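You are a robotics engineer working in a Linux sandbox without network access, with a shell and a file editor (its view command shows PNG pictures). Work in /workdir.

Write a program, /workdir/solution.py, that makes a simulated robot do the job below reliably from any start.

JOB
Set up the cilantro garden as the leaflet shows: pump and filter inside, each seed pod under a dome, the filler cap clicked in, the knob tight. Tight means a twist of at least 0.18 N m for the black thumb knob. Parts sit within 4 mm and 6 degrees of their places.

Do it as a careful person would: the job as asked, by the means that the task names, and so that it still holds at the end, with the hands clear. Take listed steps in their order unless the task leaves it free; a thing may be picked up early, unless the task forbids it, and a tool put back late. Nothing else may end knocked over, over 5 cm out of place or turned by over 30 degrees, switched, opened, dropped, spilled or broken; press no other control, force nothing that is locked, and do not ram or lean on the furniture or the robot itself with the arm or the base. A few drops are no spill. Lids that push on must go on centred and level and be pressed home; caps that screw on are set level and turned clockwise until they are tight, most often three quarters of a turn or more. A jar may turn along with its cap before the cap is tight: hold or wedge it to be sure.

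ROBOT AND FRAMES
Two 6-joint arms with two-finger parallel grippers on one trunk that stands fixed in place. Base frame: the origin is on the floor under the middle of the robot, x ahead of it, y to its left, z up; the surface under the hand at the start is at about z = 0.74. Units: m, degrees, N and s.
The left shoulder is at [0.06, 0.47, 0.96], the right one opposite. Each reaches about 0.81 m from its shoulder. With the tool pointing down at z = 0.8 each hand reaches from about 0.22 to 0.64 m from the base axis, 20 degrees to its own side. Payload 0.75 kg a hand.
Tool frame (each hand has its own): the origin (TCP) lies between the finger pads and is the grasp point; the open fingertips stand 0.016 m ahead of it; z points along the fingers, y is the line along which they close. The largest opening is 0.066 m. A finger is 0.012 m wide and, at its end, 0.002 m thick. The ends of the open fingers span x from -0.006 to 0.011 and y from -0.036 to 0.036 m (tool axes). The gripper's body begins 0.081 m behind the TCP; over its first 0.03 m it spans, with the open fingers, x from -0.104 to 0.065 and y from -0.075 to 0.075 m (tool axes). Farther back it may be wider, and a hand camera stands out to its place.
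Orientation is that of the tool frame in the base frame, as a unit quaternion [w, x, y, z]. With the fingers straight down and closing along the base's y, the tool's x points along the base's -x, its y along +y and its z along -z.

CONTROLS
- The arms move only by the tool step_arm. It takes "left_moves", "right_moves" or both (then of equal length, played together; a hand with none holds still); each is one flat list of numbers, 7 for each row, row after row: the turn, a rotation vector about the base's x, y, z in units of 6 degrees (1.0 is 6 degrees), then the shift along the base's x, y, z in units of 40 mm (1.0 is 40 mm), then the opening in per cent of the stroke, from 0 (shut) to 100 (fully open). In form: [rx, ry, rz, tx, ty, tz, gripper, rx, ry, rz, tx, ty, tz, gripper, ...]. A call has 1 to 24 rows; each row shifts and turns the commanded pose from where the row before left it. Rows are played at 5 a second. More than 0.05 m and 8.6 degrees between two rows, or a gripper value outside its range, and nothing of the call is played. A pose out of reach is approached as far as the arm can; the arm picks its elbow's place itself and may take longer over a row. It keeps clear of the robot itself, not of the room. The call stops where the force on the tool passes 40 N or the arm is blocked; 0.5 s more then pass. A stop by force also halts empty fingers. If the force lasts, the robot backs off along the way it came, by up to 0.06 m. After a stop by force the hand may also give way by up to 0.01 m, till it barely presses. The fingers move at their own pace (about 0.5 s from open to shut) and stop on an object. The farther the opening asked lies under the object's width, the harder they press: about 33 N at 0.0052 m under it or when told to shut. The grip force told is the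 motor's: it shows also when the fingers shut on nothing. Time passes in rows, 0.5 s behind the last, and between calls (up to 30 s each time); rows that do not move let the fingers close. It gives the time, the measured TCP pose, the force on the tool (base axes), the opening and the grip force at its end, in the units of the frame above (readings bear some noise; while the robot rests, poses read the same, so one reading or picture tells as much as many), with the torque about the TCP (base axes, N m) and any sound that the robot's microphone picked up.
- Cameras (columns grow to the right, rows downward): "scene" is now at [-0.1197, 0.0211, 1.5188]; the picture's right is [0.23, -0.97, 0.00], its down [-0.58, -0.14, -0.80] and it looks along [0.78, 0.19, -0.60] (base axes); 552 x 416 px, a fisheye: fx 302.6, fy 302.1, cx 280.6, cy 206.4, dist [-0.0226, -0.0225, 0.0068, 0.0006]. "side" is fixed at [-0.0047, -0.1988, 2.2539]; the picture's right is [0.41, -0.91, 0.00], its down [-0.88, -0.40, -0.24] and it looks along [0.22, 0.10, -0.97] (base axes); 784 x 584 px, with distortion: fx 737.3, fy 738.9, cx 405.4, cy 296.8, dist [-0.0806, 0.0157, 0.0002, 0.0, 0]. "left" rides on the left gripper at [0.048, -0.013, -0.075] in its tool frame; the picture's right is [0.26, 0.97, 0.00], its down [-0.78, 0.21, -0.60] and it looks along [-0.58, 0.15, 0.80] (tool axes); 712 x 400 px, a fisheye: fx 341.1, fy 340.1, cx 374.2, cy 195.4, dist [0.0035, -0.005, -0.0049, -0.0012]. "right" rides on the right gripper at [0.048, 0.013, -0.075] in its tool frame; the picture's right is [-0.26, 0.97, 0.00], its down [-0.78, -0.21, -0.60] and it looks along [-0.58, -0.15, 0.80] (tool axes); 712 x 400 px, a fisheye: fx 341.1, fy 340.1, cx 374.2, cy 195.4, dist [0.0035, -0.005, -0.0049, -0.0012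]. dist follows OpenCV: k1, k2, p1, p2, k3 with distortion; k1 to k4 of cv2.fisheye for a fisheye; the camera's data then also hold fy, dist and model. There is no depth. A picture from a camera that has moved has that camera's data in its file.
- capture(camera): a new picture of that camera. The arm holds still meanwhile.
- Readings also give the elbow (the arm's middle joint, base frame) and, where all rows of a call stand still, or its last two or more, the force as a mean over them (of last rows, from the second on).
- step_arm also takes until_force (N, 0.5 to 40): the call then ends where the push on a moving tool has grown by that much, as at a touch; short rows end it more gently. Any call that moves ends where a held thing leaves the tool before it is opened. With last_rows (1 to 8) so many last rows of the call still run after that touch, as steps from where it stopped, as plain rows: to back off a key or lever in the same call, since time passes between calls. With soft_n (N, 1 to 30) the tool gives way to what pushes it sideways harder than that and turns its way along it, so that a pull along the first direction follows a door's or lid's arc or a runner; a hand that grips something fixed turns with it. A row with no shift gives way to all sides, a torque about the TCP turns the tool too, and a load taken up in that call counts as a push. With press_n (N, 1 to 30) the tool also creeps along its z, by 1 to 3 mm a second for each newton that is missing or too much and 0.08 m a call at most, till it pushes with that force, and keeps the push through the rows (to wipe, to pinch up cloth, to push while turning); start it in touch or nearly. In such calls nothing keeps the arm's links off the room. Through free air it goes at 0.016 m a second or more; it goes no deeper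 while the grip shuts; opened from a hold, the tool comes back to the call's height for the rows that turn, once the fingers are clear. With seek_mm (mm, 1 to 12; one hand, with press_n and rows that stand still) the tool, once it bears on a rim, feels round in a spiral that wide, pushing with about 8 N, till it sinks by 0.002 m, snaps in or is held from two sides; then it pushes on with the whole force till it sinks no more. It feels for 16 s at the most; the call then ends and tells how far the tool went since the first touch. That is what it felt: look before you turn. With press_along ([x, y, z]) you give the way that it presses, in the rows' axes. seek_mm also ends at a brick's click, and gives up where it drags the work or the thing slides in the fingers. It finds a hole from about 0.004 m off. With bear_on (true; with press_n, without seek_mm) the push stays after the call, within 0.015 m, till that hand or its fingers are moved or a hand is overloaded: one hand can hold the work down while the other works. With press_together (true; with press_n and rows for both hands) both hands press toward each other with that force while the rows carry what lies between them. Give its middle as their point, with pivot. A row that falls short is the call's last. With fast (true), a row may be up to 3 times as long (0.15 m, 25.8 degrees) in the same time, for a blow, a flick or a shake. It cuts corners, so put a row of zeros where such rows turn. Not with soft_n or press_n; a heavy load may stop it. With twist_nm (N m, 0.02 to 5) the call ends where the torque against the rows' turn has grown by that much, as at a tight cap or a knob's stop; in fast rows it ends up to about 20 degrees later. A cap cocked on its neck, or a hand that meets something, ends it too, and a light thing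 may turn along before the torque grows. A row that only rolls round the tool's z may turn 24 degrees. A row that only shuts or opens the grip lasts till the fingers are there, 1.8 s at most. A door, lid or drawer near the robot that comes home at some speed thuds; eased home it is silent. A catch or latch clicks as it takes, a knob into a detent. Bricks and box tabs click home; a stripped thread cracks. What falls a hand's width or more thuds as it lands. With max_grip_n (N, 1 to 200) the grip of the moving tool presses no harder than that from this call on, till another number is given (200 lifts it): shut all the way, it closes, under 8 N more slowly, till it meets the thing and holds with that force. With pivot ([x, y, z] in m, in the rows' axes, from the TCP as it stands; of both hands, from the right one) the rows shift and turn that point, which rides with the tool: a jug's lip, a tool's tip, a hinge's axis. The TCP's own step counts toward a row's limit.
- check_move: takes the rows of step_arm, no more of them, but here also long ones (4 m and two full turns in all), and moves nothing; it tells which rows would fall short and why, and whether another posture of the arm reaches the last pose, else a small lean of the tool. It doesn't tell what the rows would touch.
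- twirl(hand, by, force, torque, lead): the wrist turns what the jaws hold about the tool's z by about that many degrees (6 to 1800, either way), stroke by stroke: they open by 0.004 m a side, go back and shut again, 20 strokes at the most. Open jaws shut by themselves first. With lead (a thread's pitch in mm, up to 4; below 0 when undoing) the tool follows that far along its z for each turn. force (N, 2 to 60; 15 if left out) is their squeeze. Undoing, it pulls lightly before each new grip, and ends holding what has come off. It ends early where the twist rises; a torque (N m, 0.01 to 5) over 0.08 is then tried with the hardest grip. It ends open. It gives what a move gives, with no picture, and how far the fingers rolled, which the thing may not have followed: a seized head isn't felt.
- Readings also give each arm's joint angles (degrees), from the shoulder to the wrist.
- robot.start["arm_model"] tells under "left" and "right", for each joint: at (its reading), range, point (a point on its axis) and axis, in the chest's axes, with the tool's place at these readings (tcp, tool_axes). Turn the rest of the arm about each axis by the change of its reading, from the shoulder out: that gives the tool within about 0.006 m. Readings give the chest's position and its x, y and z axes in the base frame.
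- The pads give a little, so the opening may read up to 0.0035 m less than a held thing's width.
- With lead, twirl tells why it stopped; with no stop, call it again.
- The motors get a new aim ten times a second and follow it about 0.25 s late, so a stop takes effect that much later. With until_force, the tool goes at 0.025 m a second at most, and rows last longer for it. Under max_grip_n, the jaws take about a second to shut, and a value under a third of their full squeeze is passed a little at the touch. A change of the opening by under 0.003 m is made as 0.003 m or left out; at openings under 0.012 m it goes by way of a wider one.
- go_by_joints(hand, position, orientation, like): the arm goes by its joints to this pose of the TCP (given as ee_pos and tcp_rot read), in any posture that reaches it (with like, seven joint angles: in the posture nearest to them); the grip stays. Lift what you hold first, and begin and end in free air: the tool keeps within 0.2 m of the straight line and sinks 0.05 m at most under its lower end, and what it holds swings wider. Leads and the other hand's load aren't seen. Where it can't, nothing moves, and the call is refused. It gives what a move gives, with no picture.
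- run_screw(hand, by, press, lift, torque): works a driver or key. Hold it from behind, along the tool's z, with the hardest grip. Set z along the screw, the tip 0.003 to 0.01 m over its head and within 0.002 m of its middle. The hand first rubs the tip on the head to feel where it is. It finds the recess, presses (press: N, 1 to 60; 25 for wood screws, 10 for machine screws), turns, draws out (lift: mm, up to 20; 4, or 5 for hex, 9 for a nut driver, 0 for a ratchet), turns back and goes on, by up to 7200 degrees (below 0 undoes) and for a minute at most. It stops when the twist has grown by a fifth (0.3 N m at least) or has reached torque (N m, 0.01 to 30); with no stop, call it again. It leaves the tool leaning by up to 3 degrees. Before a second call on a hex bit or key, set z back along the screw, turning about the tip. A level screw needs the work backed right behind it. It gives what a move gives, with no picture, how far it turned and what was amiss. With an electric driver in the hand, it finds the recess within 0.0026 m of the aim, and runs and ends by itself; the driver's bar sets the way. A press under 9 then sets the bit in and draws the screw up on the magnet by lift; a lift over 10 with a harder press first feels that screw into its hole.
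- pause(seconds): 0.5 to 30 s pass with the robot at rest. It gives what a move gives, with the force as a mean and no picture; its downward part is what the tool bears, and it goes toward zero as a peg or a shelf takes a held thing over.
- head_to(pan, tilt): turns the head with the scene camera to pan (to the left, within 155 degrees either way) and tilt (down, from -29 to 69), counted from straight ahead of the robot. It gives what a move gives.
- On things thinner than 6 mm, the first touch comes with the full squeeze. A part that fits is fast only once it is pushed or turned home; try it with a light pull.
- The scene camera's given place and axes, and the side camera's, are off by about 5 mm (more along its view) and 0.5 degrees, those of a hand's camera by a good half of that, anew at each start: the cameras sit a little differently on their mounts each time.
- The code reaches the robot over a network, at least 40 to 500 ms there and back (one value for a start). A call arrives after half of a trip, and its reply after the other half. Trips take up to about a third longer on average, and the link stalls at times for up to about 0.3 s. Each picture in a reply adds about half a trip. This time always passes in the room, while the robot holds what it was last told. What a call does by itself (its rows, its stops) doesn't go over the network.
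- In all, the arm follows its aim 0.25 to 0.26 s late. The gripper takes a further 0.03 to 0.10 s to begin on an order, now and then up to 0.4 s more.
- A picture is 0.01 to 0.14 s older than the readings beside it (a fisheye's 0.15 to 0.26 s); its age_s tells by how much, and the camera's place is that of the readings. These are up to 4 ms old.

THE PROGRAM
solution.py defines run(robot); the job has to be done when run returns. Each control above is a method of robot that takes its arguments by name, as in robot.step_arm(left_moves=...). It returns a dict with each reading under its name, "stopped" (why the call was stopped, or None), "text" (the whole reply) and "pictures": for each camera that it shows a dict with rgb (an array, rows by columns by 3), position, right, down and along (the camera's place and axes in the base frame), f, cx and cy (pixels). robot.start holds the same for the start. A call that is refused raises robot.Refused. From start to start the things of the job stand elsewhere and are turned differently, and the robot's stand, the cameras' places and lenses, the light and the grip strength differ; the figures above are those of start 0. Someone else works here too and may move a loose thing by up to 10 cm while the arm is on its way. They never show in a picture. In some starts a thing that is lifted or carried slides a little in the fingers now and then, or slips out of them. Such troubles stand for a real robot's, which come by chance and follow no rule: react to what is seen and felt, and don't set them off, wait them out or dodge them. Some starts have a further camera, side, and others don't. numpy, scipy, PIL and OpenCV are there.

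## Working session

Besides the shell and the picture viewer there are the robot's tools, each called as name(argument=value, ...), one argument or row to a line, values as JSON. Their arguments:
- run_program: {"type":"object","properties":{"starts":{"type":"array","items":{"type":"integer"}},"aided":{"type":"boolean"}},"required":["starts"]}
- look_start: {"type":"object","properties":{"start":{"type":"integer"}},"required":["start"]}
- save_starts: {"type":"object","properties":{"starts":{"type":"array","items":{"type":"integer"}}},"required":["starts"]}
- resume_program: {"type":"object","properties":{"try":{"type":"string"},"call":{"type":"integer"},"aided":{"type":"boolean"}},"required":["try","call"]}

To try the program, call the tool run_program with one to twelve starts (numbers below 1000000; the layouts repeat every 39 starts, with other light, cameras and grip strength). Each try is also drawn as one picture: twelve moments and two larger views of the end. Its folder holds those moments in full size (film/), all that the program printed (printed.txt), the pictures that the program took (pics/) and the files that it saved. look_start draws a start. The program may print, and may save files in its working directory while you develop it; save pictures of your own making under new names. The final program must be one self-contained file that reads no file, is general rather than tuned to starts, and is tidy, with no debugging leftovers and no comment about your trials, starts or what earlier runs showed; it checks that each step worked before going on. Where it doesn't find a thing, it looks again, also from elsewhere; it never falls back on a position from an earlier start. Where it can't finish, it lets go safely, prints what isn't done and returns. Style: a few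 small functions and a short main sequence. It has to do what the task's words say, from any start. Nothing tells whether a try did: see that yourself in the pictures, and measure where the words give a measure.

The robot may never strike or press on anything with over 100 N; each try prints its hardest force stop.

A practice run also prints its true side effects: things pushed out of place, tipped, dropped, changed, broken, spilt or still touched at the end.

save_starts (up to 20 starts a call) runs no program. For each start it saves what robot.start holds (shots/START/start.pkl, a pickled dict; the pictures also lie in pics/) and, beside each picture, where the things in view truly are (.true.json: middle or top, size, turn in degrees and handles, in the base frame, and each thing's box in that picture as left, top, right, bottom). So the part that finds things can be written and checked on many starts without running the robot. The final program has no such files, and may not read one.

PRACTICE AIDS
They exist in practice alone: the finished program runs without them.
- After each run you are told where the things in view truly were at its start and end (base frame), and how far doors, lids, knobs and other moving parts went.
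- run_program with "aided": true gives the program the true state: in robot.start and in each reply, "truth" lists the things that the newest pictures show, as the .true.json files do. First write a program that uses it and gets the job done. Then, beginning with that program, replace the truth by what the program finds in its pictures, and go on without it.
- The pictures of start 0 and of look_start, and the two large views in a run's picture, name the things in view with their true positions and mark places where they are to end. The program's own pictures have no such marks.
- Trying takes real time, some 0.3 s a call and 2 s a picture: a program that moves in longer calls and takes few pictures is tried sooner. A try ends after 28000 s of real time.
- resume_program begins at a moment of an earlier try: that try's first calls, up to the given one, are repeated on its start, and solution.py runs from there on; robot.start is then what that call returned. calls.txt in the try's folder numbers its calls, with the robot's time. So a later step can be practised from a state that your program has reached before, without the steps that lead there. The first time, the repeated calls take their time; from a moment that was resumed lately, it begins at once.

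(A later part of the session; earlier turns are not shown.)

```bash
cd /workdir/dev; cat src/4*; cat src/6*
```

```text
# ---------------------------------------------------------------- arms

SIGN = {"left": 1, "right": -1}
UPPER_ARM, FOREARM, WRIST = np.array([0.0595, 0, 0.3]), 0.3, 0.2
LOWEST = np.array([-130, -95, 21, -110, 12, -168])
HIGHEST = np.array([130, 68, 165, 110, 120, 168])
FRICTION, FRICTION_BY_REACH = np.array([0.24, 0.1, 0.34, 0.12, 0.1, 0.24]), np.array([0, 1.38, 0, 0, 0, 0])
SAG = np.array([0, 1.1, 1.1, 0, 0, 0])
STIFFNESS = np.array([80, 170, 225, 44, 87, 25])
DOUBT = np.array([0.8] * 3 + [2.0] * 3 + [0.001] * 3 + [0.3] * 3 + [0.002] * 3)
OPEN = 0.066
PAD, TIP = pose((0.003, 0, 0.011)), pose((0.003, 0, 0.016))
BODY = np.vstack([grid((-35, 0, 35), np.linspace(-75, 75, 7), (-81, -115)),
                  grid((-104, -80, -55), (-35, -12, 12, 35), (-81, -110, -140)),
                  grid((45, 65), (-30, 0, 30), (-65, -90, -115)),
                  grid((-40, 0, 40), (-40, 0, 40), (-150, -190, -230))]) / 1000


def shoulder(side):
    return np.array([0.06, 0.47 * SIGN[side], 0.96])


def forward(side, q):
    waist = spin(2, q[..., 0])
    forearm = waist @ spin(1, q[..., 1] + q[..., 2])
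    T = forearm @ spin(2, q[..., 3]) @ spin(1, q[..., 4]) @ spin(2, q[..., 5])
    elbow = shoulder(side) + (waist @ spin(1, q[..., 1]))[..., :3, :3] @ UPPER_ARM
    T[..., :3, 3] = elbow + forearm[..., :3, 2] * FOREARM + T[..., :3, 2] * WRIST
    return T


def backward(side, T):
    x, y, z = np.moveaxis(T[..., :3, 3] - T[..., :3, 2] * WRIST - shoulder(side), -1, 0)
    upper, offset = norm(UPPER_ARM), np.arctan2(UPPER_ARM[0], UPPER_ARM[2])
    bend = np.arccos(np.clip((x * x + y * y + z * z - upper ** 2 - FOREARM ** 2) / (2 * upper * FOREARM), -1, 1))
    slope = np.arctan2(np.hypot(x, y), z) - np.arctan2(FOREARM * np.sin(bend), upper + FOREARM * np.cos(bend))
    q = np.degrees([np.arctan2(y, x), slope - offset, bend + offset])
    W = spin(1, -q[1] - q[2]) @ spin(2, -q[0]) @ T
    wrist = np.degrees([np.arctan2(W[..., 1, 2], W[..., 0, 2]), np.radians(lean(W)),
                        np.arctan2(W[..., 2, 1], -W[..., 2, 0])])
    return np.moveaxis(np.concatenate([q, wrist]), 0, -1)


def give(side, q, force):
    """How far the joints' aims have to lead them for the tool to push with this force."""
    levers = (forward(side, q + 0.01 * np.eye(6)) - forward(side, q))[:, :3, 3] / np.radians(0.01)
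    return np.degrees(levers @ force / STIFFNESS)


def down(at, yaw=0, pitch=0):
    """The tool pointing down at a place, its fingers swung out by pitch toward the direction yaw."""
    return pose(at) @ spin(2, yaw) @ spin(1, 180 - np.asarray(pitch))


def hand_points(gap):
    """Points all over the gripper, in the tool's frame."""
    tip, base = (np.vstack([c, (c + c[[1, 3, 0, 2]]) / 2]) for c in (FINGER[:4], FINGER[4:]))
    finger = tip + (base - tip) * np.linspace(0, 1, 10)[:, None, None]
    return np.vstack(both_fingers(np.vstack([*finger, KNUCKLE]), gap) + [BODY])


def carried(T, points):
    """The points at each of many poses."""
    return points @ np.swapaxes(T[..., :3, :3], -1, -2) + T[..., None, :3, 3]


class Arm:
    """One arm, with the errors of its readings: six joint offsets, a tool offset and a base offset."""

    def __init__(self, robot, side):
        self.robot, self.side = robot, side
        self.errors, self.doubt, self.lead = np.zeros(15), DOUBT, np.zeros(6)
        self.opening, self.parked, self.clicked = 100.0, True, False
        self.meant = self.push = None
        self.axis = np.array([0, 0, -1.0])
        self.load = self.held = self.width = None
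        self.note(robot.start)
        self.mount = true_mount(robot.start["pictures"][side], side, self.gap)

    def note(self, reply):
        w, *axis = reply[self.side + "_tcp_rot"]
        turn = unit(np.array(axis)) * 2 * np.degrees(np.arctan2(norm(axis), w))
        self.q = backward(self.side, pose(reply[self.side + "_ee_pos"], turn))
        self.gap, self.reply = reply[self.side + "_finger_gap"], reply
        if self.push is None or reply.get("stopped"):
            self.meant, self.push = self.q, None
        if reply.get("stopped"):
            self.axis = forward(self.side, self.q)[:3, 2]
        self.clicked |= "snap" in str(reply.get("heard"))
        self.force = np.array(reply.get(self.side + "_mean force") or reply[self.side + "_force"])
        return reply

    def hand(self, q=None, errors=None):
        """Where the tool truly is at these joint readings."""
        q, e = self.q if q is None else q, self.errors if errors is None else errors
        return pose(e[12:]) @ forward(self.side, q + e[:6]) @ twist(e[6:12])

    def camera(self, q, errors=None):
        return self.hand(q, errors) @ self.mount

    def joints(self, T):
        e = self.errors
        return backward(self.side, pose(-e[12:]) @ T @ inv(twist(e[6:12]))) - e[:6]

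    def play(self, path, pushes=None, **options):
        """Plays joint places as rows. A joint's aim leads it by its friction, so that it arrives.

        With pushes, the tool is in touch and pushes with these forces; its aim then does not follow the readings."""
        def aim(q, push):
            return forward(self.side, q + self.lead + (0 if push is None else give(self.side, q, push)))
        last, rows = self.meant, []
        old = aim(last, self.push)
        for q, self.push in zip(path, pushes or [None] * len(path)):
            friction = FRICTION + FRICTION_BY_REACH * norm((backed(forward(self.side, q), WRIST)[:3, 3] - shoulder(self.side))[:2])
            moved = np.abs(q - last) > np.where((q - last) * self.lead > 0, 0, 0.03 + friction / 12)
            self.lead, last = np.where(moved, np.sign(q - last) * friction, self.lead), np.where(moved, q, last)
            new = aim(last, self.push)
            row = np.r_[untwist(new @ inv(old))[3:] / 6, (new - old)[:3, 3] / 0.04]
            count = int(max(norm(row[:3]) / 1.4, norm(row[3:]) / 1.2)) + 1
            rows += [[*row / count, self.opening]] * count
            old, self.meant = new, last
        return self.send(rows, **options)

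    def send(self, rows, **options):
        for row in rows:
            self.axis = apply(pose(turn=np.multiply(row[:3], 6)), self.axis)
        for k in range(0, len(rows), 24):
            moves = {self.side + "_moves": [float(x) for x in np.ravel(rows[k:k + 24])]}
            if self.note(self.robot.step_arm(**moves, **options))["stopped"]:
                break
        return self.reply["stopped"]

    def rows(self, way, pace=0.04):
        """The joint places way(0) to way(1) in steps of at most pace, easing off at the end."""
        shares = np.linspace(0, 1, 25)
        T = forward(self.side, np.array([way(t) for t in shares]))
        steps = [max(norm((b - a)[:3, 3]) / pace, norm(untwist(inv(a) @ b)[3:]) / min(7, 1200 * pace))
                 for a, b in zip(T, T[1:])]
        length = np.r_[0, np.cumsum(steps)]
        marks = np.linspace(0, length[-1], int(length[-1]) + 2)[1:]
        if length[-1] * pace > 0.02:
            marks = np.r_[marks[:-1], length[-1] - 0.2 * marks[0], length[-1]]
        return [way(t) for t in np.interp(marks, length, shares)]

    def straight(self, start, end, pace=0.025):
        x = untwist(inv(start) @ end)
        return self.rows(lambda t: self.joints(start @ twist(x * t)), pace)

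    def curved(self, start, end, bow=0.0):
        """The way by the joints between two poses. It does not sag, and bows up and toward the shoulder by bow."""
        first, last = self.joints(start), self.joints(end)

        def way(t):
            T = self.hand(first + (last - first) * t)
            inward = unit((shoulder(self.side) - T[:3, 3]) * [1, 1, 0]) + [0, 0, 0.5]
            T = raised(T, max(0, start[2, 3] + (end - start)[2, 3] * t - T[2, 3]))
            return self.joints(pose(inward * bow * np.sin(np.pi * t)) @ T)
        return self.rows(way)

    def line(self, *poses, pace=0.025, **options):
        starts = (self.hand(self.meant),) + poses
        return self.play(sum((self.straight(a, b, pace) for a, b in zip(starts, poses)), []), **options)

    def work(self, *steps, pace=0.003, **options):
        """Goes through poses in touch with something; each step is a pose and the force to push with there."""
        path, pushes, start = [], [np.zeros(3) if self.push is None else self.push], self.hand(self.meant)
        for T, force in steps:
            rows = self.straight(start, T, pace)
            rows += rows[-1:] * int(norm(force - pushes[-1]) / 5 + 1)
            pushes += [*np.linspace(pushes[-1], force, len(rows))[1:], np.array(force, float)]
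            path, start = path + rows, T
        return self.play(path, pushes[1:], **options)

    def settle(self, T, within=0.001, tries=3):
        for _ in range(tries):
            now = self.hand()
            if norm((T - now)[:3, 3] * [1, 1, 0.6]) < within and norm(untwist(inv(now) @ T)[3:]) < within * 800:
                break
            self.line(T)

    def anchor(self):
        """Gives the arm its aim anew, so that the aim's axis is known: round it, the wrist alone can roll."""
        aim = forward(self.side, self.q - SAG)
        half, self.axis = cv2.Rodrigues(aim[:3, :3])[0].ravel() / 2, aim[:3, 2]
        self.note(self.robot.go_by_joints(hand=self.side, position=aim[:3, 3].tolist(),
                                          orientation=np.r_[np.cos(norm(half)), unit(half) * np.sin(norm(half))].tolist()))

    def roll(self, angle, step, **options):
        count, self.push = int(abs(angle) / step) + 1, None
        return self.send([[*self.axis * angle / count / 6, 0, 0, 0, self.opening]] * count, **options)

    def torque(self):
        """The twist with which the tool turns its load clockwise."""
        return -np.array(self.reply[self.side + "_torque"]) @ self.hand()[:3, 2]

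    def shift(self, way, count=1, **options):
        """Moves the aim by this much, wherever the tool has got to."""
        return self.send([[0, 0, 0, *np.array(way) / count / 0.04, self.opening]] * count, **options)

    def spread(self, gap, **options):
        self.opening = float(np.clip(100 * gap / OPEN, 0, 100))
        return self.shift((0, 0, 0), **options)


# ---------------------------------------------------------------- planning

LEANS = np.arange(-130, 131, 10)
SLACK, RELEASE, HOVER, ABOVE = 0.012, 0.006, 0.05, 0.014
NO_WAY = 1e3
PITCH, TWIST, WRIST_FRICTION = 0.0008, 0.18, 0.1


class Trouble(Exception):
    """A step did not work. It may name the thing that has to be looked at again."""

    def __init__(self, message, thing=None):
        super().__init__(message)
        self.thing = thing


def strain(arm, poses):
    """What it costs an arm to hold its tool at these poses: little, unless a joint is near its end."""
    q = arm.joints(poses)
    margin = np.minimum(q - LOWEST, HIGHEST - q).min(-1)
    return np.where(margin > 3, np.maximum(0, 1 - margin / 25) ** 2 * 3, NO_WAY)


def effort(world, arm, poses, gap, *but):
    """What it costs to grip or let go at each of these tool poses."""
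    cost = strain(arm, poses) + strain(arm, raised(poses, 0.04)) / 3 + ((180 - lean(poses)) / 30) ** 2
    fine = (cost < NO_WAY / 3) & (lean(poses) > 112)
    points = hand_points(gap)
    clear = world.clearance(carried(poses[fine], np.vstack([points, points[::3] - [0, 0, 0.03]])), *but)
    cost[fine] += np.where(clear > 0.001, np.maximum(0, 1 - clear / 0.007) ** 2 * 3, NO_WAY)
    return np.where(fine, cost, NO_WAY)


def best_grasp(world, thing, goal, arms=None, at_home=False):
    """The cheapest way to carry a thing to a pose: its cost, the arm, the tool in the thing's frame and the width."""
    kind, best = thing.kind, (NO_WAY, None, None, None)
    for arm, (grip, width) in itertools.product(arms or world.arms, kind.grips):
        tools = kind.turns[:, None] @ grip @ spin(1, 180 - LEANS) @ inv(PAD)
        if strain(arm, thing.pose @ tools).min() < NO_WAY:
            pick = effort(world, arm, thing.pose @ tools, min(OPEN, width + SLACK))
            place = effort(world, arm, goal @ tools, width + RELEASE, thing).min(0)
            if at_home:
                place[LEANS != 0 if kind is KNOB else tools[0, :, 2, 0] < -0.55] = NO_WAY
                place += 6 * (kind is LAMP and grip[0, 3] != 0)
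            cost = pick + place + 40 * np.abs(grip[:3, 3] - kind.shape.middle) @ [1, 1, 1 if kind is POST else 4]
            k = np.unravel_index(cost.argmin(), cost.shape)
            if cost[k] < best[0]:
                best = cost[k], arm, tools[k], width
    return best


def free_spots(world, arm, thing, rest, near, taken=()):
    """Poses on the table where an arm could leave a thing at this rest, the best first."""
    free = world.wood * (FIELD[..., 0] >= 0.22)
    for points in [apply(t.pose, t.shape.points) for t in world.things if t is not thing] + list(taken):
        free *= 1 - footprint(points)
    room, shape = cv2.distanceTransform(free, cv2.DIST_L2, 5) * CELL, thing.shape
    reach = norm((FIELD - shoulder(arm.side))[..., :2], axis=2)
    worth = 5 * np.minimum(room, shape.radius + 0.045) - norm((FIELD - near)[..., :2], axis=2) - 5 * np.maximum(0, reach - 0.52)
    worth[room < min(shape.radius, 0.04) + 0.012] = -9
    rest = pose(-apply(rest, shape.middle) * [1, 1, 0]) @ rest
    while worth.max() > -9:
        i, j = np.unravel_index(worth.argmax(), worth.shape)
        cv2.circle(worth, (int(j), int(i)), 10, -9, -1)
        for yaw in [0] if len(thing.kind.turns) == ROUND and lean(rest) < 1 else range(0, 360, 45):
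            T = pose(FIELD[i, j] + [0, 0, TABLE], (0, 0, yaw)) @ rest
            if room[tuple(cells(apply(T, shape.points)).T)].min() > 0.012:
                yield T


# ---------------------------------------------------------------- moving and looking

def check_grip(arm):
    if arm.load and arm.gap < arm.width - 0.008:
        thing, arm.load = arm.load, None
        thing.pose = arm.hand() @ arm.held
        raise Trouble(f"the {thing.kind.name} slipped out of the fingers", thing)


def lifted(arm, T, level):
    """The pose T, raised as near to this level as the arm can."""
    poses = np.array([raised(T, height) for height in np.linspace(0, max(0, level - T[2, 3]), 12)])
    return poses[np.cumprod(strain(arm, poses[1:]) < NO_WAY).sum()]


def route(world, arm, start, end):
    """The joint places of a way that goes up, across as low and as directly as is clear, and down."""
    points, ways = hand_points(max(arm.gap, arm.opening / 100 * OPEN))[::2], []
    if arm.load:
        points = np.vstack([points, apply(arm.held, arm.load.shape.points[::3])])
    wanted = 0.008 if np.abs(arm.joints(end) - arm.joints(start)).max() < 8 else 0.022
    for rise, bow in sorted(grid(np.arange(0, 0.25, 0.02), (0, 0.06, 0.12)), key=sum):
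        a, b = (lifted(arm, T, min(start[2, 3], end[2, 3]) + rise) for T in (start, end))
        way = arm.curved(a, b, bow)
        q = np.linspace([arm.joints(a)] + way[:-1], way, 4)[1:].reshape(-1, 6)
        beyond = max(0, (LOWEST - q).max(), (q - HIGHEST).max())
< truncated lines 301-362 >
...d @ arm.held, [0.003, 0.0007, 0.003, 2, 5, 2], [0.007, 0, 0.007, 0, 10, 0], hidden,
                          hand @ PAD), 0.1))
    (T, share, _), _ = max(fits, key=lambda fit: fit[0][1] - fit[1] + view.match(arm.load.kind, fit[0][0], view.free) / 2)
    DBG("hold", view, arm.load, T, share, hand @ arm.held)
    view.free = free
    if share > 0.3:
        arm.held = inv(hand) @ T


# ---------------------------------------------------------------- handling

def grasp(world, thing, arm, tool, width):
    """Looks at a thing from near and shuts the fingers on it. Gives the pose at which it was seen."""
    arm.opening = 100
    travel(world, arm, backed(thing.pose @ tool, HOVER))
    seen = sight(world, look(world, arm), thing)
    arm.opening = min(100, 100 * (width + SLACK) / OPEN)
    arm.line(backed(seen @ tool, 0.03))
    arm.settle(backed(seen @ tool, 0.03), 0.002, 1)
    arm.line(backed(seen @ tool, 0.002), pace=0.012)
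    arm.settle(seen @ tool, 0.0013)
    arm.spread(0, max_grip_n=thing.kind.squeeze)
    DBG("grip", arm, thing, seen @ tool)
    if not width - 0.005 < arm.gap < width + 0.003:
        arm.spread(width + SLACK)
        arm.line(backed(arm.hand(), HOVER))
        raise Trouble(f"the fingers missed the {thing.kind.name}", thing)
    return seen


def pick(world, thing, arm, tool, width):
    seen = grasp(world, thing, arm, tool, width)
    held = inv(arm.hand()) @ seen
    held[1, 3] = inv(tool)[1, 3]
    arm.load, arm.held, arm.width = world.take(thing), held, width
    arm.line(raised(arm.hand(), 0.03), pace=0.015)
    check_grip(arm)


def best_turn(world, arm, goal, heights):
    """Of the poses at which the load looks the same as at goal, the one that the arm reaches best."""
    goals = goal @ arm.load.kind.turns
    tools = goals @ inv(arm.held)
    cost = effort(world, arm, raised(tools, heights[0]), arm.width + RELEASE) + strain(arm, raised(tools, heights[1]))
    return arm.load.kind.turns[np.argmin(cost + np.abs(arm.joints(tools) - arm.q)[:, 5] / 300)]


def release(arm, width):
    arm.spread(width + RELEASE)
    start = arm.hand(arm.meant)
    arm.line(backed(start, 0.02), backed(start, HOVER), pace=0.015)
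    arm.spread(OPEN)


def let_go(world, arm):
    thing, arm.load = arm.load, None
    thing.pose = arm.hand() @ arm.held
    world.things.append(thing)
    release(arm, arm.width)
    return thing


def set_down(world, arm, goal):
    goal = goal @ best_turn(world, arm, goal, (0, 0.03))
    travel(world, arm, raised(goal, 0.02) @ inv(arm.held))
    check_hold(world, arm, look(world, arm))
    arm.line(raised(goal, 0.008) @ inv(arm.held))
    arm.settle(raised(goal, 0.008) @ inv(arm.held), 0.002)
    arm.line(raised(goal, -0.001) @ inv(arm.held), pace=0.004)
    arm.settle(raised(goal, -0.001) @ inv(arm.held), 0.002, 1)
    thing = let_go(world, arm)
    thing.pose = flatten(thing.pose, goal)
    look(world, arm)


def put_aside(world, thing, near, taken=(), then=None):
    """Moves a thing to a free spot; with then, if it can, to one from which it can be carried on to that pose."""
    start, plans = thing.pose, []
    arms = [arm for arm in world.arms if best_grasp(world, thing, start, [arm])[0] < NO_WAY]
    for rest in thing.kind.rests[:2]:
        for arm in arms:
            for spot in itertools.islice(free_spots(world, arm, thing, rest, near, taken), 60):
                cost, *how = best_grasp(world, thing, spot, [arm])
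                if cost < NO_WAY:
                    thing.pose = spot
                    onward = 0 if then is None else best_grasp(world, thing, then, at_home=True)[0]
                    thing.pose = start
                    plans.append((cost + onward + 5 * norm((spot[:3, 3] - near)[:2]), how, spot))
                if sum(plan[0] < NO_WAY and plan[1][0] is arm for plan in plans) > 5:
                    break
        if plans:
            _, how, spot = min(plans, key=lambda plan: plan[0])
            DBG("aside", thing.kind.name, start, spot, how[0].side)
            pick(world, thing, *how)
            return set_down(world, how[0], spot)
    raise Trouble(f"there is no way to move the {thing.kind.name}", thing)


def unload(world, arm):
    """Puts the load down where there is room, near to where it came from."""
    kind = arm.load.kind
    spots = [[SHELF @ spin(2, yaw) for yaw in (90, -90)]] * (kind is DECK) + [
        itertools.islice(free_spots(world, arm, arm.load, rest, arm.load.middle()), 300) for rest in kind.rests]
    for spot in itertools.chain(*spots):
        if effort(world, arm, raised(spot, 0.008) @ kind.turns @ inv(arm.held), arm.width + RELEASE).min() < NO_WAY:
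            return set_down(world, arm, spot)
    raise Trouble(f"there is no place to put the {kind.name} down")


def enter(world, arm, goal, steps):
    """Takes the load through the steps of an entry, and tells whether it got in."""
    kind = arm.load.kind
    turns = kind.turns if len(kind.turns) == ROUND or kind is DECK else MIRRORS
    dipped = goal @ turns @ steps[1][0] @ inv(turns)
    crowded = np.maximum(0, 0.003 - world.clearance(carried(dipped, arm.load.shape.points)[:, :, None])).mean(1)
    turn = turns[np.argmin(effort(world, arm, dipped @ inv(arm.held), arm.width) + 2e4 * crowded)]
    way = [(goal @ turn @ T @ inv(arm.held @ turn), (goal @ turn)[:3, :3] @ force) for T, force in steps]
    first, last = way[0][0], way[-1][0]
    if arm.push is None:
        arm.line(raised(first, max(0, (arm.hand() - first)[2, 3] - 0.004)), first, pace=0.012)
        arm.settle(first, 0.001)
        DBG("over", arm, goal, first)
    arm.work(*way[arm.push is None:])
    DBG("in", arm, goal, last)
    return ((last - arm.hand()) @ arm.held)[:3, 3] @ unit(way[-1][1]) < 0.0035


def lower(world, arm, goal):
    """Takes the load down into its seat at goal, and tells whether it got there."""
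    kind = arm.load.kind

    def tool(height):
        return raised(goal, height) @ inv(arm.held)

    def above(height):
        return (inv(goal) @ arm.hand() @ arm.held)[2, 3] - height
    if not kind.entries:
        arm.line(tool(kind.depth + 0.004))
        arm.settle(tool(kind.depth + 0.004), 0.0013)
        DBG("over", arm, goal, tool(kind.depth + 0.004))
    if not all(enter(world, arm, goal, steps) for steps in kind.entries):
        return False
    while above(kind.drop) > 0.025:
        height = above(0.02)
        if arm.work((tool(height), (0, 0, 0)), pace=0.007) or above(height) > 0.01:
            return False
    arm.work((tool(kind.drop), (0, 0, 0)), *[(tool(kind.drop), (0, 0, -kind.push))] * 2, pace=0.007)
    DBG("in", arm, goal, tool(kind.drop))
    return -0.006 < above(kind.drop) < kind.leeway


def around(point, reach):
    """Hides all that lies farther than reach from a point."""
    return lambda points, _: norm(points - point, axis=1) > reach


def peek(world, arm, view, start, marks):
    """Takes the load from the pose start to where it hides least of the points marks. Gives the view from there."""
    points = np.vstack([hand_points(arm.gap), apply(arm.held, arm.load.shape.points)])
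    shifts = grid((-0.035, 0, 0.035), (-0.09, -0.065, -0.04, 0, 0.04, 0.065, 0.09), (0, -0.03))
    tools = np.array([start @ pose(shift) @ inv(arm.held) for shift in shifts])
    cost = 3 * norm(shifts, axis=1) + strain(arm, tools) / 10 + NO_WAY * (world.clearance(carried(tools, points)) < 0.009)
    for k, T in enumerate(tools):
        view.pose = T @ arm.mount
        cost[k] += 2 * norm(marks.mean(0) - view.pose[:3, 3]) - 1.5 * np.mean(view.sample(view.free, view.project(marks)))
    DBG("peek", shifts[cost.argmin()], "%.2f" % cost.min())
    travel(world, arm, tools[cost.argmin()])
    return look(world, arm)


def sight_stud(world, view):
    """How far the top of the post is off its known place in this view."""
    post = world.of(POST)[0]
    top = post.pose @ pose((0, 0, 0.166))
    parts = Group([post] + [lamp for lamp in world.of(LAMP) if lamp.home is not None], POST, LAMP)
    T, share, _ = view.fit(parts, post.pose, [0.004, 0.004, 0.0015, 2, 2, 2], [0.009, 0.009, 0, 0, 0, 0],
                           around(top[:3, 3], 0.038), top)
    DBG("locate", view, post, T, share)
    if share < 0.4:
        raise Trouble("the top of the post is not where it was", post)
    return (T @ inv(post.pose) @ top - top)[:3, 3]


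def sight_home(world, arm, base, home):
    """Measures how the load lies in the fingers and where its home is. Gives that pose."""
    kind, view = arm.load.kind, look(world, arm)
    check_hold(world, arm, view)
    if kind in (DECK, LAMP, KNOB):
        under = world.of(TANK if kind is DECK else POST)[0]
        marks = under.shape.points[under.shape.points[:, 2] > under.shape.high[2] - 0.035]
        view = peek(world, arm, view, raised(base.pose @ home, kind.depth + ABOVE), apply(under.pose, marks))
        check_hold(world, arm, view)
    return (pose(sight_stud(world, view)) @ base.pose if kind in (LAMP, KNOB) else sight(world, view, base)) @ home


def insert(world, arm, base, home):
    """Brings the load over its home on the base, and into it. Each further try aims a little to another side."""
    kind = arm.load.kind
    home = home @ best_turn(world, arm, base.pose @ home, (kind.drop, kind.depth + ABOVE))
    travel(world, arm, raised(base.pose @ home, kind.depth + ABOVE) @ inv(arm.held))
    for x, y in ((0, 0), (0, 0), (0, 1.3), (0, -1.3), (1.3, 0), (-1.3, 0)):
        goal = sight_home(world, arm, base, home) @ pose((x / 1000, y / 1000, 0))
        if kind in (DECK, LAMP, KNOB):
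            travel(world, arm, raised(goal, kind.depth + ABOVE) @ inv(arm.held))
        if kind is KNOB:
            arm.anchor()
        if lower(world, arm, goal):
            if not kind.drop:
                arm.work((arm.hand(), (0, 0, -1)))
            return
        arm.line(raised(goal, kind.depth + ABOVE) @ inv(arm.held), pace=0.012)
        check_grip(arm)
    raise Trouble(f"the {kind.name} did not go in")


def regrip(arm, height):
    """Opens the fingers, rolls the wrist back and takes the knob again, with the tool at this height."""
    arm.shift((0, 0, 0.003))
    arm.spread(0.062)
    arm.roll(-145 - arm.q[5], 20)
    for _ in range(5):
        miss = height - arm.hand()[2, 3]
        if abs(miss) > 0.0013:
            arm.shift((0, 0, miss), 3)
    arm.spread(0)
    arm.shift((0, 0, -0.003))


def run_down(arm, height, way):
    """Turns the knob stroke by stroke till it resists or is lost. The tool sinks from this height by way at most."""
    turned, arm.push = 0, None
    for _ in range(14):
        before = arm.q[5]
        stopped = arm.roll(150 - before, 7, twist_nm=0.15)
        turned += arm.q[5] - before
        DBG("turn", "%.0f" % turned, arm.hand(), "gap %.1f tz %.2f" % (arm.gap * 1e3, arm.torque()), arm.force)
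        if stopped or arm.gap < 0.022:
            return
        regrip(arm, height - min(way, PITCH * turned / 360))
    arm.shift((0, 0, 0.003))


def tighten(world):
    """Takes the knob anew, squarely, and turns it on in small steps till the wrist feels more than the twist asked."""
    knob = world.of(KNOB)[0]
    _, arm, tool, width = best_grasp(world, knob, knob.pose, at_home=True)
    if arm is None:
        raise Trouble("the knob is out of reach")
    tool = spin(2, arm.joints(knob.pose @ tool)[5] + 60) @ tool @ pose((-0.0025, 0, 0))
    travel(world, arm, backed(knob.pose @ tool, HOVER))
    arm.anchor()
    seen, most = grasp(world, knob, arm, tool, width), 0
    arm.shift((0, 0, -0.004))
    for _ in range(12):
        if most < TWIST + WRIST_FRICTION + 0.07:
            arm.roll(2.9, 3)
            most = max(most, arm.torque())
            DBG("fine", "%.0f" % arm.q[5], arm.hand(), "gap %.1f tz %.2f" % (arm.gap * 1e3, arm.torque()), arm.force)
    world.tight = most > TWIST + WRIST_FRICTION + 0.025
    if most < WRIST_FRICTION + 0.08:
        run_down(arm, (seen @ tool)[2, 3], 0.001)
    else:
        arm.roll(-1.5, 3)
    arm.shift((0, 0, 0.004))
    release(arm, width)
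    if not world.tight:
        raise Trouble("the knob is not tight yet")


def press(arm, thing, force):
    """Presses on the top of a thing with the shut fingers."""
    top = apply(thing.pose, (0, 0, thing.shape.high[2]))
    T = pose(top - (arm.hand() @ TIP)[:3, 3]) @ arm.hand()
    arm.spread(0)
    arm.line(raised(T, 0.008))
    arm.settle(raised(T, 0.008), 0.0015)
    arm.work((T, (0, 0, -2)), *[(T, (0, 0, -force))] * 2, (T, (0, 0, -1)))
    DBG("press", arm.clicked, diff(arm.hand(), T))
    arm.line(backed(T, 0.045))
    arm.spread(OPEN)


def check_seat(world, arm, thing, base):
    """Looks whether a thing sits at its home. If it is seen to lie otherwise, it counts as loose again."""
    askew = None
    for k in range(3):
        view = look(world, arm)
        seen, under = locate(world, view, thing, loose=True), locate(world, view, base, loose=base.kind in (POST, LAMP))
        if seen is not None:
            miss, askew = inv((base.pose if under is None else under) @ thing.home) @ seen, seen
            DBG("seat", thing.kind.name, mm(miss), "%.1f" % (1e3 * norm(apply(miss, thing.shape.middle) - thing.shape.middle)))
            if norm(apply(miss, thing.shape.middle) - thing.shape.middle) < 0.005 and lean(miss) < 8:
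                return
        arm.line(lifted(arm, arm.hand(), arm.hand()[2, 3] + 0.015) @ pose((0.015, 0.02 * (-1) ** k * (k + 1), 0)))
    if askew is None:
        raise Trouble(f"the {thing.kind.name} is not seen in its place", thing)
    thing.pose, thing.home = askew, None
    raise Trouble(f"the {thing.kind.name} does not sit right")


def choose(world, kind, goal):
    """The loose thing of a kind that is to go to goal, and its grasp. One that lies near there already goes first."""
    for _ in range(3):
        loose = [thing for thing in world.of(kind) if thing.home is None]
        near = [thing for thing in loose if norm((thing.pose - goal)[:2, 3]) < 0.04]
        plans = [(best_grasp(world, thing, goal, at_home=True), thing) for thing in near or loose]
        if not plans:
            raise Trouble(f"a {kind.name} is missing")
        plan, thing = min(plans, key=lambda p: p[0][0])
        DBG("plan", thing, plan)
        if plan[0] < NO_WAY:
            return thing, *plan[1:]
        put_aside(world, thing, goal[:3, 3], then=goal)
    raise Trouble(f"the {kind.name} can't be brought to its place", thing)


def install(world, kind, home):
    base = world.of(kind.on)[0]
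    thing, arm, tool, width = choose(world, kind, base.pose @ raised(home, kind.drop))
    pick(world, thing, arm, tool, width)
    arm.clicked = False
    insert(world, arm, base, home)
    if kind is KNOB:
        run_down(arm, (arm.hand() @ arm.held)[2, 3] + 0.0205, 0.0045)
    let_go(world, arm)
    thing.pose, thing.home = base.pose @ home, home
    if kind is CAP and not arm.clicked:
        press(arm, thing, 30)
    if kind is not KNOB:
        check_seat(world, arm, thing, base)
```

```bash
cd /workdir/dev; sed -n 92,165p src/6*; cat src/5*
```

```text
    for rise, bow in sorted(grid(np.arange(0, 0.25, 0.02), (0, 0.06, 0.12)), key=sum):
        a, b = (lifted(arm, T, min(start[2, 3], end[2, 3]) + rise) for T in (start, end))
        way = arm.curved(a, b, bow)
        q = np.linspace([arm.joints(a)] + way[:-1], way, 4)[1:].reshape(-1, 6)
        beyond = max(0, (LOWEST - q).max(), (q - HIGHEST).max())
        clear = world.clearance(carried(arm.hand(q), points), slack=wanted - 0.002).min() - 0.002 * beyond
        ways.append((clear - (rise + bow) / 50, a, way, b))
        if clear > wanted:
            break
    DBG("route", rise, bow, clear, beyond)
    _, a, way, b = ways[-1] if clear > wanted else max(ways, key=lambda w: w[0])
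    up, down_ = (arm.straight(U, V, 0.035) if abs((U - V)[2, 3]) > 0.002 else [] for U, V in ((start, a), (b, end)))
    return up + way + down_


def travel(world, arm, T):
    """Takes the tool and its load to a pose, clear of everything between."""
    for other in world.arms:
        if other is not arm and not other.parked:
            park(world, other)
    arm.parked = False
    stopped = arm.play(route(world, arm, arm.hand(), T))
    check_grip(arm)
    if stopped:
        raise Trouble(f"the {arm.side} arm was stopped on its way: {stopped}")


def park(world, arm):
    arm.parked, arm.opening = True, arm.opening if arm.load else 100
    travel(world, arm, down((0.25, 0.42 * SIGN[arm.side], 1.1)))
    arm.parked = True


def look(world, arm):
    """Takes a picture with the hand, and learns from all known things in it."""
    view = world.picture(arm)
    world.sight(view)
    world.adjust()
    view.pose = view.shot.camera()
    return view


def locate(world, view, thing, loose=False):
    """Where this view shows a thing that should stand at its known place, or None. If loose, it may also lean."""
    doubt = [0.004, 0.004, 0.003, 3, 3, 4] if loose else [0.003, 0.003, 0.001, 0.4, 0.4, 2]
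    turn = 0.2 / thing.shape.radius * (len(thing.kind.turns) < ROUND or lean(thing.pose) > 20)
    spans = [None, [0.008, 0.008, 0, 0, 0, turn]] + [[0.005, 0.005, 0, 4, 4, 0]] * (loose and thing.kind is LAMP)
    fits = [view.fit(thing.shape, thing.pose, doubt, span, world.hidden(thing), pose(thing.middle())) for span in spans]
    T, share, _ = max(fits, key=lambda fit: fit[1] + 0.03 * (fit is fits[0]))
    DBG("locate", view, thing, T, share)
    return T if share > (0.25 if thing.kind is DOME else 0.52 if loose else 0.4) else None


def sight(world, view, thing):
    seen = locate(world, view, thing)
    if seen is None:
        raise Trouble(f"the {thing.kind.name} is not where it was", thing)
    return seen


def check_hold(world, arm, view):
    """Measures how the load lies in the fingers. It may have slid down in them."""
    view.free, free = view.bare, view.free
    hand, shape, hidden = arm.hand(), arm.load.shape, world.hidden()
    fits = [(view.fit(shape, raised(hand @ arm.held, -slid), [0.0015, 0.0007, 0.002, 1, 2, 1], None, hidden, hand @ PAD), odds)
            for slid, odds in ((0, 0), (0.004, 0.02), (0.008, 0.04))]
    fits.append((view.fit(shape, hand @ arm.held, [0.003, 0.0007, 0.003, 2, 5, 2], [0.007, 0, 0.007, 0, 10, 0], hidden,
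                          hand @ PAD), 0.1))
    (T, share, _), _ = max(fits, key=lambda fit: fit[0][1] - fit[1] + view.match(arm.load.kind, fit[0][0], view.free) / 2)
    DBG("hold", view, arm.load, T, share, hand @ arm.held)
    view.free = free
    if share > 0.3:
        arm.held = inv(hand) @ T

# ---------------------------------------------------------------- what is where

CELL, LEAFLET_SLOPE = 0.004, 0.36
FIELD = grid(0.12 + CELL * np.arange(190), CELL * np.arange(-180, 180), [0]).reshape(190, 360, 3)


def cells(points):
    return np.int32(np.clip(np.round((points - FIELD[0, 0])[..., :2] / CELL), 0, np.array(FIELD.shape[:2]) - 1))


class Thing:
    def __init__(self, kind, T):
        self.kind, self.shape, self.pose = kind, kind.shape, T
        self.home = None
        self.sightings = []

    def middle(self):
        return apply(self.pose, self.shape.middle)

    def distance(self, points):
        return self.shape.distance(apply(inv(self.pose), points))


def hidden_by(things):
    def hidden(points, eye):
        out, ways = np.zeros(len(points), bool), unit(eye - points)
        for thing in things:
            low, high = thing.shape.low - 0.001, thing.shape.high + 0.001
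            starts, rays = apply(inv(thing.pose), points), ways @ thing.pose[:3, :3] + 1e-9
            first, last = np.sort([(low - starts) / rays, (high - starts) / rays], 0)
            first, last = np.maximum(first.max(1), 0.002), np.minimum(last.min(1), norm(eye - points, axis=1))
            met = (first < last) & ~out
            if met.any():
                steps = np.linspace(first[met], last[met], 32)[..., None]
                out[met] = (thing.shape.distance(starts[met] + rays[met] * steps) < 0.0005).any(0)
        return out
    return hidden


class Group:
    """Things that move as one, in the frame of the first. Only those of the given kinds show edges."""

    def __init__(self, things, *kinds):
        self.things, self.kinds = [Thing(thing.kind, inv(things[0].pose) @ thing.pose) for thing in things], kinds

    def outline(self, eye):
        edges = []
        for thing in self.things:
            if thing.kind in self.kinds:
                points, ways = thing.shape.outline(apply(inv(thing.pose), eye))
                points, ways = apply(thing.pose, points), ways @ thing.pose[:3, :3].T
                shown = ~hidden_by([other for other in self.things if other is not thing])(points, eye)
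                edges.append([points[shown], ways[shown]])
        return np.hstack(edges)


def footprint(points):
    return cv2.fillConvexPoly(np.zeros(FIELD.shape[:2], np.uint8), cv2.convexHull(cells(points)[:, ::-1].copy()), 1)


def flatten(U, T):
    """The pose U, kept at the height and tilt of T."""
    return pose([*U[:2, 3], T[2, 3]], (0, 0, heading(U @ inv(T)))) @ pose(-T[:3, 3]) @ T


def colour_map(views, colours, z):
    """The share of the views that show each cell of the field, at this height, in one of these colours."""
    field, shown, weight = FIELD + [0, 0, z], 0, 0.3
    for view in views:
        pixels, near = view.project(field), norm(field - view.pose[:3, 3], axis=2) ** -2
        shown = shown + near * view.sample(view.coloured(*colours) * view.unknown, pixels)
        weight = weight + near * view.sample(view.unknown, pixels)
    return np.float32((shown + 0.1) / weight)


def guesses(views, kind, rest, count, level, area):
    """Likely poses of a kind on a level area: where the views show its colour on its footprint and not around it."""
    shape, upright = kind.shape, lean(rest) < 1
    heights = apply(rest, shape.hulls[-1 if kind is GAUGE else 0])[:, 2]
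    shown = np.mean([colour_map(views, kind.colours, level + heights.min() + share * np.ptp(heights))
                     for share in (0.1, 0.5, 0.9)], 0) ** 2
    yaws = np.arange(0, 360 / (len(kind.turns) if upright else 1), 16 if len(kind.turns) == ROUND else 6)
    poses = spin(2, yaws) @ pose(-apply(rest, shape.middle) * [1, 1, 0]) @ rest
    scores, size = [], int(shape.radius / CELL) + 8
    for T in poses:
        foot = np.zeros((2 * size + 1,) * 2, np.uint8)
        for points in shape.hulls:
            cv2.fillConvexPoly(foot, cv2.convexHull(np.int32(8 * (apply(T, points)[:, 1::-1] / CELL + size))), 1, shift=3)
        halo = cv2.dilate(foot, np.ones((9, 9))) - cv2.dilate(foot, np.ones((3, 3)))
        scores.append(cv2.filter2D(shown, -1, foot / foot.sum() - halo / halo.sum()))
    best, turn, out = np.max(scores, 0) * area, np.argmax(scores, 0), []
    flips = [0] if len(yaws) == 1 else [0, 45, 90, 135] if upright and shape.radius < 0.05 else [0, 180]
    while len(out) < count and best.max() > 0.02:
        i, j = np.unravel_index(best.argmax(), best.shape)
        out.append([pose(FIELD[i, j] + [0, 0, level], (0, 0, flip)) @ poses[turn[i, j]] for flip in flips])
        cv2.circle(best, (int(j), int(i)), int(min(shape.radius, 0.04) / CELL), 0, -1)
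    return sum(out, [])


def judge(views, kind, T, hidden):
    """Fits a guess in the views that show it best. Gives how well it agrees with them, and its pose."""
    shape, worth = kind.shape, []
    for view in views:
        points = apply(T, shape.skin[::len(shape.skin) // 40])
        worth.append((view.sample(view.unknown, view.project(points)) > 0).mean() ** 2
                     / norm(points.mean(0) - view.pose[:3, 3]))
    scores, weights = [0], [0.05]
    for rank, k in enumerate(np.argsort(worth)[::-1][:4]):
        if worth[k] > 0.1 and (rank < 2 or max(scores) > 0.1):
            view, reach = views[k], 0.008 + shape.radius / 20
            span = [reach, reach, 0, 0, 0, (0 if len(kind.turns) == ROUND and lean(T) < 1 else 0.7 / shape.radius)]
            U, share, _ = view.fit(shape, T, [0.004, 0.004, 0.002, 0.5, 0.5, 4], span if rank == 0 else None, hidden,
                                   pose(apply(T, shape.middle)))
            scores.append(share * view.match(kind, U, view.unknown))
            weights.append(worth[k])
            T = flatten(U, T) if rank == 0 else T
    return np.average(scores, weights=weights), T


class Head:
    """The scene camera, with the error of its given pose."""

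    def __init__(self):
        self.errors, self.doubt = np.zeros(6), np.array([0.005] * 3 + [0.5] * 3)

    def camera(self, given, errors=None):
        return given @ twist(self.errors if errors is None else errors)


class Shot:
    """Where a camera was for one picture, and how that place changes with each error of its arm or head."""

    def __init__(self, rig, reading):
        self.rig, self.reading = rig, reading
        self.rates = np.transpose([untwist(rig.camera(reading, rig.errors + nudge) @ inv(self.camera())) / nudge.sum()
                                   for nudge in np.diag(rig.doubt) / 100])

    def camera(self):
        return self.rig.camera(self.reading)


class World:
    def __init__(self, robot):
        self.robot, self.head = robot, Head()
        self.arms = [Arm(robot, side) for side in SIGN]
        self.things, self.gone, self.bare = [], [], FIELD[..., 0] < 0
        self.plate, self.tight = Thing(PLATE, pose((0, 0, 0.78))), False
        DBG("world", self)

    def of(self, kind):
        return [thing for thing in self.things if thing.kind is kind]

    def lacks(self, kind):
        return len(self.of(kind)) < len(kind.homes)

    def take(self, thing):
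        self.things.remove(thing)
        self.forget(thing)
        thing.home = None
        return thing

    def forget(self, thing):
        """Parts a thing that moves from its sightings. They still tell about the arms."""
        self.gone.append(Thing(thing.kind, thing.pose))
        self.gone[-1].sightings, thing.sightings = thing.sightings, []

    def garden(self):
        return [thing for thing in self.things if thing.kind is TANK or thing.home is not None]

    def move_garden(self, move):
        for thing in self.garden():
            self.forget(thing)
            thing.pose = move @ thing.pose

    def hidden(self, *but):
        return hidden_by([thing for thing in self.things if thing not in but] + [self.plate])

    def picture(self, arm=None):
        """A view from the hand of an arm, or else from the head."""
        name = arm.side if arm else "scene"
        if arm:
            arm.note(self.robot.pause(seconds=0.5))
        view = View(self.robot.capture(camera=name)["pictures"][name])
        view.shot = Shot(arm, arm.q) if arm else Shot(self.head, view.pose)
        if arm:
            view.pose = arm.mount
            for corners in both_fingers(FINGER, arm.gap) + both_fingers(KNUCKLE, arm.gap):
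                view.cover(corners)
        view.pose = view.shot.camera()
        for other in () if arm else self.arms:
            view.cover(apply(other.hand(), hand_points(other.gap)))
        view.bare = view.free
        for holder in [arm] if arm else self.arms:
            if holder.load:
                load = view.silhouette(holder.load.shape, holder.hand() @ holder.held)
                view.free = view.free * (1 - cv2.dilate(load, np.ones((9, 9) if arm else (3, 3))))
        DBG("view", view)
        return view

    def chart(self, views):
        """Maps the table: its outline, and the part of it that is not taken up by anything but known things."""
        self.mark_known(views, self.things)
        self.bare |= colour_map(views, ("wood", "tan"), TABLE) > 0.6
        wood = np.uint8(self.bare)
        for thing in self.things:
            wood |= footprint(apply(thing.pose, thing.shape.points))
        wood = cv2.morphologyEx(cv2.morphologyEx(wood, cv2.MORPH_CLOSE, np.ones((5, 5))), cv2.MORPH_OPEN, np.ones((7, 7)))
        outline = max(cv2.findContours(wood, cv2.RETR_EXTERNAL, cv2.CHAIN_APPROX_SIMPLE)[0], key=cv2.contourArea)
        self.table = cv2.erode(cv2.fillConvexPoly(0 * wood, cv2.convexHull(outline), 1), np.ones((5, 5)))
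        self.wood = cv2.morphologyEx(cv2.fillPoly(0 * wood, [outline], 1), cv2.MORPH_CLOSE, np.ones((21, 21)),
                                     borderValue=0)
        wall = FIELD[..., 1] < FIELD[self.wood > 0, 1].min()
        leaflet = (self.wood == 0) & (FIELD[..., 0] > 0.58) & (FIELD[..., 1] < 0.3)
        self.room = CELL * (cv2.distanceTransform(np.uint8(~wall & ~leaflet), cv2.DIST_L2, 5) - 1)

    def clearance(self, points, *but, slack=0.0):
        """How far each set of points stays from the table, the wall, the leaflet, the robot and the things."""
        height = points[..., 2] - TABLE
        i, j = np.moveaxis(cells(points - height[..., None] * [LEAFLET_SLOPE, 0, 0]), -1, 0)
        out = np.minimum(height, self.room[i, j] - 0.005 + slack)
        for thing in self.things + [self.plate]:
            if thing not in but:
                near = norm(points - thing.middle(), axis=-1) < thing.shape.radius + 0.04
                out[near] = np.minimum(out[near], thing.distance(points[near]))
        return out.min(-1)

    def mark_known(self, views, things):
        for view in views:
            view.unknown = view.free * (1 - view.silhouette(PLATE.shape, self.plate.pose))
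            for thing in things:
                own = cv2.dilate(view.coloured(*thing.kind.colours), np.ones((5, 5)))
                view.unknown *= 1 - own * cv2.dilate(view.silhouette(thing.shape, thing.pose), np.ones((3, 3)))

    def align(self, view):
        """Turns a hand's view till all known things lie on their edges."""
        points, ways = np.hstack([view.edges(thing.shape, thing.pose, self.hidden(thing)) for thing in self.things])
        for span, fine in ((7, 3), (1.5, 1.5)) if len(points) > 60 else ():
            view.pose = view.pose @ inv(twist(view.search(points, ways, view.pose, [0] * 3 + [span] * 3, fine)))

    def survey(self, views):
        """Finds all things and the arms' errors from a view of the head and views of the hands."""
        self.find(views[:1])
        for view in views:
            if view is not views[0]:
                view.pose = view.shot.camera()
                self.align(view)
            self.sight(view, [0.008, 0.008, 0, 0, 0, 0])
            self.adjust()
        for _ in range(2):
            self.things, self.bare = [], FIELD[..., 0] < 0
            for view in views:
                view.pose = view.shot.camera()
            self.find(views)
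            for view in views:
                self.sight(view)
            self.adjust()
        self.chart(views)

    def is_free(self, thing):
        skin = apply(thing.pose, thing.shape.skin[::20])
        return all(other.distance(skin).min() > -0.002 and (other.kind in (TANK, DECK) and other in self.garden() or norm(
            (other.middle() - thing.middle())[:2]) > 0.02) for other in self.things)

    def find(self, views):
        """Looks for the things that are not known yet, in those parts of the views that known things leave free."""
        self.chart(views)
        for kinds in KINDS * 2:
            wanted, count = [kind for kind in kinds if self.lacks(kind)], 2 * sum(len(kind.homes) for kind in kinds) + 1
            self.mark_known(views if wanted else (), self.things)
            found = [(*judge(views, kind, T, self.hidden()), kind)
                     for kind in wanted for T in guesses(views, kind, kind.rests[0], count, TABLE, self.table)]
            for score, T, kind in sorted(found, key=lambda f: -f[0]):
                if score > 0.1 and self.lacks(kind) and self.is_free(Thing(kind, T)):
                    self.things.append(Thing(kind, T))
                    DBG('found', self.things[-1], score)

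    def find_stray(self, views, kind, least):
        """Adds the best seen unknown thing of a kind, however it lies on the table or the garden. Tells if there is one."""
        self.chart(views)
        floors = [(TABLE, self.table)] + [
            (thing.pose[2, 3] + (0.013 if thing.kind is TANK else 0.0077), footprint(apply(thing.pose, thing.shape.points)))
            for thing in self.garden() if thing.kind in (TANK, DECK)][-1:]
        found = []
        for rest, floor in itertools.product(kind.rests, floors):
            for T in guesses(views, kind, rest, 3, *floor):
                score, T = judge(views, kind, T, self.hidden())
                found.append((score * (1 if rest is kind.rests[0] else 0.9), Thing(kind, T)))
        for score, thing in sorted(found, key=lambda f: -f[0]):
            if score > least and self.is_free(thing):
                self.things.append(thing)
                DBG('found', thing, score)
                return True
        return False

    def sight(self, view, span=None):
        """Notes where this view shows the known things."""
        for thing in self.things:
            near = norm(thing.middle() - view.pose[:3, 3]) < 0.55 or view.shot.rig is self.head
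            if near and (thing.home is None or thing.kind is DECK):
                U, share, H = view.fit(thing.shape, thing.pose, [0.006] * 3 + [1.5] * 2 + [3], span, self.hidden(thing))
                if share > 0.45:
                    spread = inv(H + np.diag([1e3] * 3 + [1e-3] * 3)) + np.diag([0.0007 ** 2] * 3 + [0.3 ** 2] * 3)
                    thing.sightings.append((view.shot, inv(view.pose) @ U, inv(spread)))

    def adjust(self):
        """Finds the errors of arms and cameras, and the places of the things, that best agree with all sightings."""
        rigs, marks = self.arms + [self.head], [thing for thing in self.things + self.gone if thing.sightings]
        first = dict(zip(rigs, np.cumsum([0] + [len(rig.errors) for rig in rigs])))
        prior = np.r_[(*(rig.doubt for rig in rigs), np.tile([0.05, 0.05, 10], len(marks)))] ** -2.0
        fixed = len(prior) - 3 * len(marks)
        for softness in (100, 20, 8):
            A, b = np.diag(prior), -prior * np.r_[(*(rig.errors for rig in rigs), np.zeros(3 * len(marks)))]
            cameras = {shot: shot.camera() for shot in {s[0] for thing in marks for s in thing.sightings}}
            for k, thing in enumerate(marks):
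                for shot, seen, W in thing.sightings:
                    U = cameras[shot] @ seen
                    miss = np.r_[(U - thing.pose)[:3, 3], untwist(U @ thing.pose.T * np.pad(np.ones((3, 3)), (0, 1)))[3:]]
                    J = np.c_[shot.rates, -np.eye(6)[:, [0, 1, 5]]]
                    J[:3, :-3] += np.cross(np.radians(shot.rates[3:].T), U[:3, 3]).T
                    columns = np.r_[first[shot.rig] + np.arange(len(shot.rig.errors)), fixed + 3 * k + np.arange(3)]
                    weighted = J.T @ W / (1 + miss @ W @ miss / softness)
                    A[np.ix_(columns, columns)] += weighted @ J
                    b[columns] -= weighted @ miss
            step = np.linalg.solve(A, b)
            for rig in rigs:
                rig.errors = rig.errors + step[first[rig]:][:len(rig.errors)]
            for thing, (x, y, yaw) in zip(marks, step[fixed:].reshape(-1, 3)):
                thing.pose = pose(thing.pose[:3, 3] + [x, y, 0], (0, 0, yaw)) @ pose(-thing.pose[:3, 3]) @ thing.pose
        for thing in self.things:
            if thing.home is not None and thing.kind is not DECK:
                thing.pose = self.of(thing.kind.on)[0].pose @ thing.home
```

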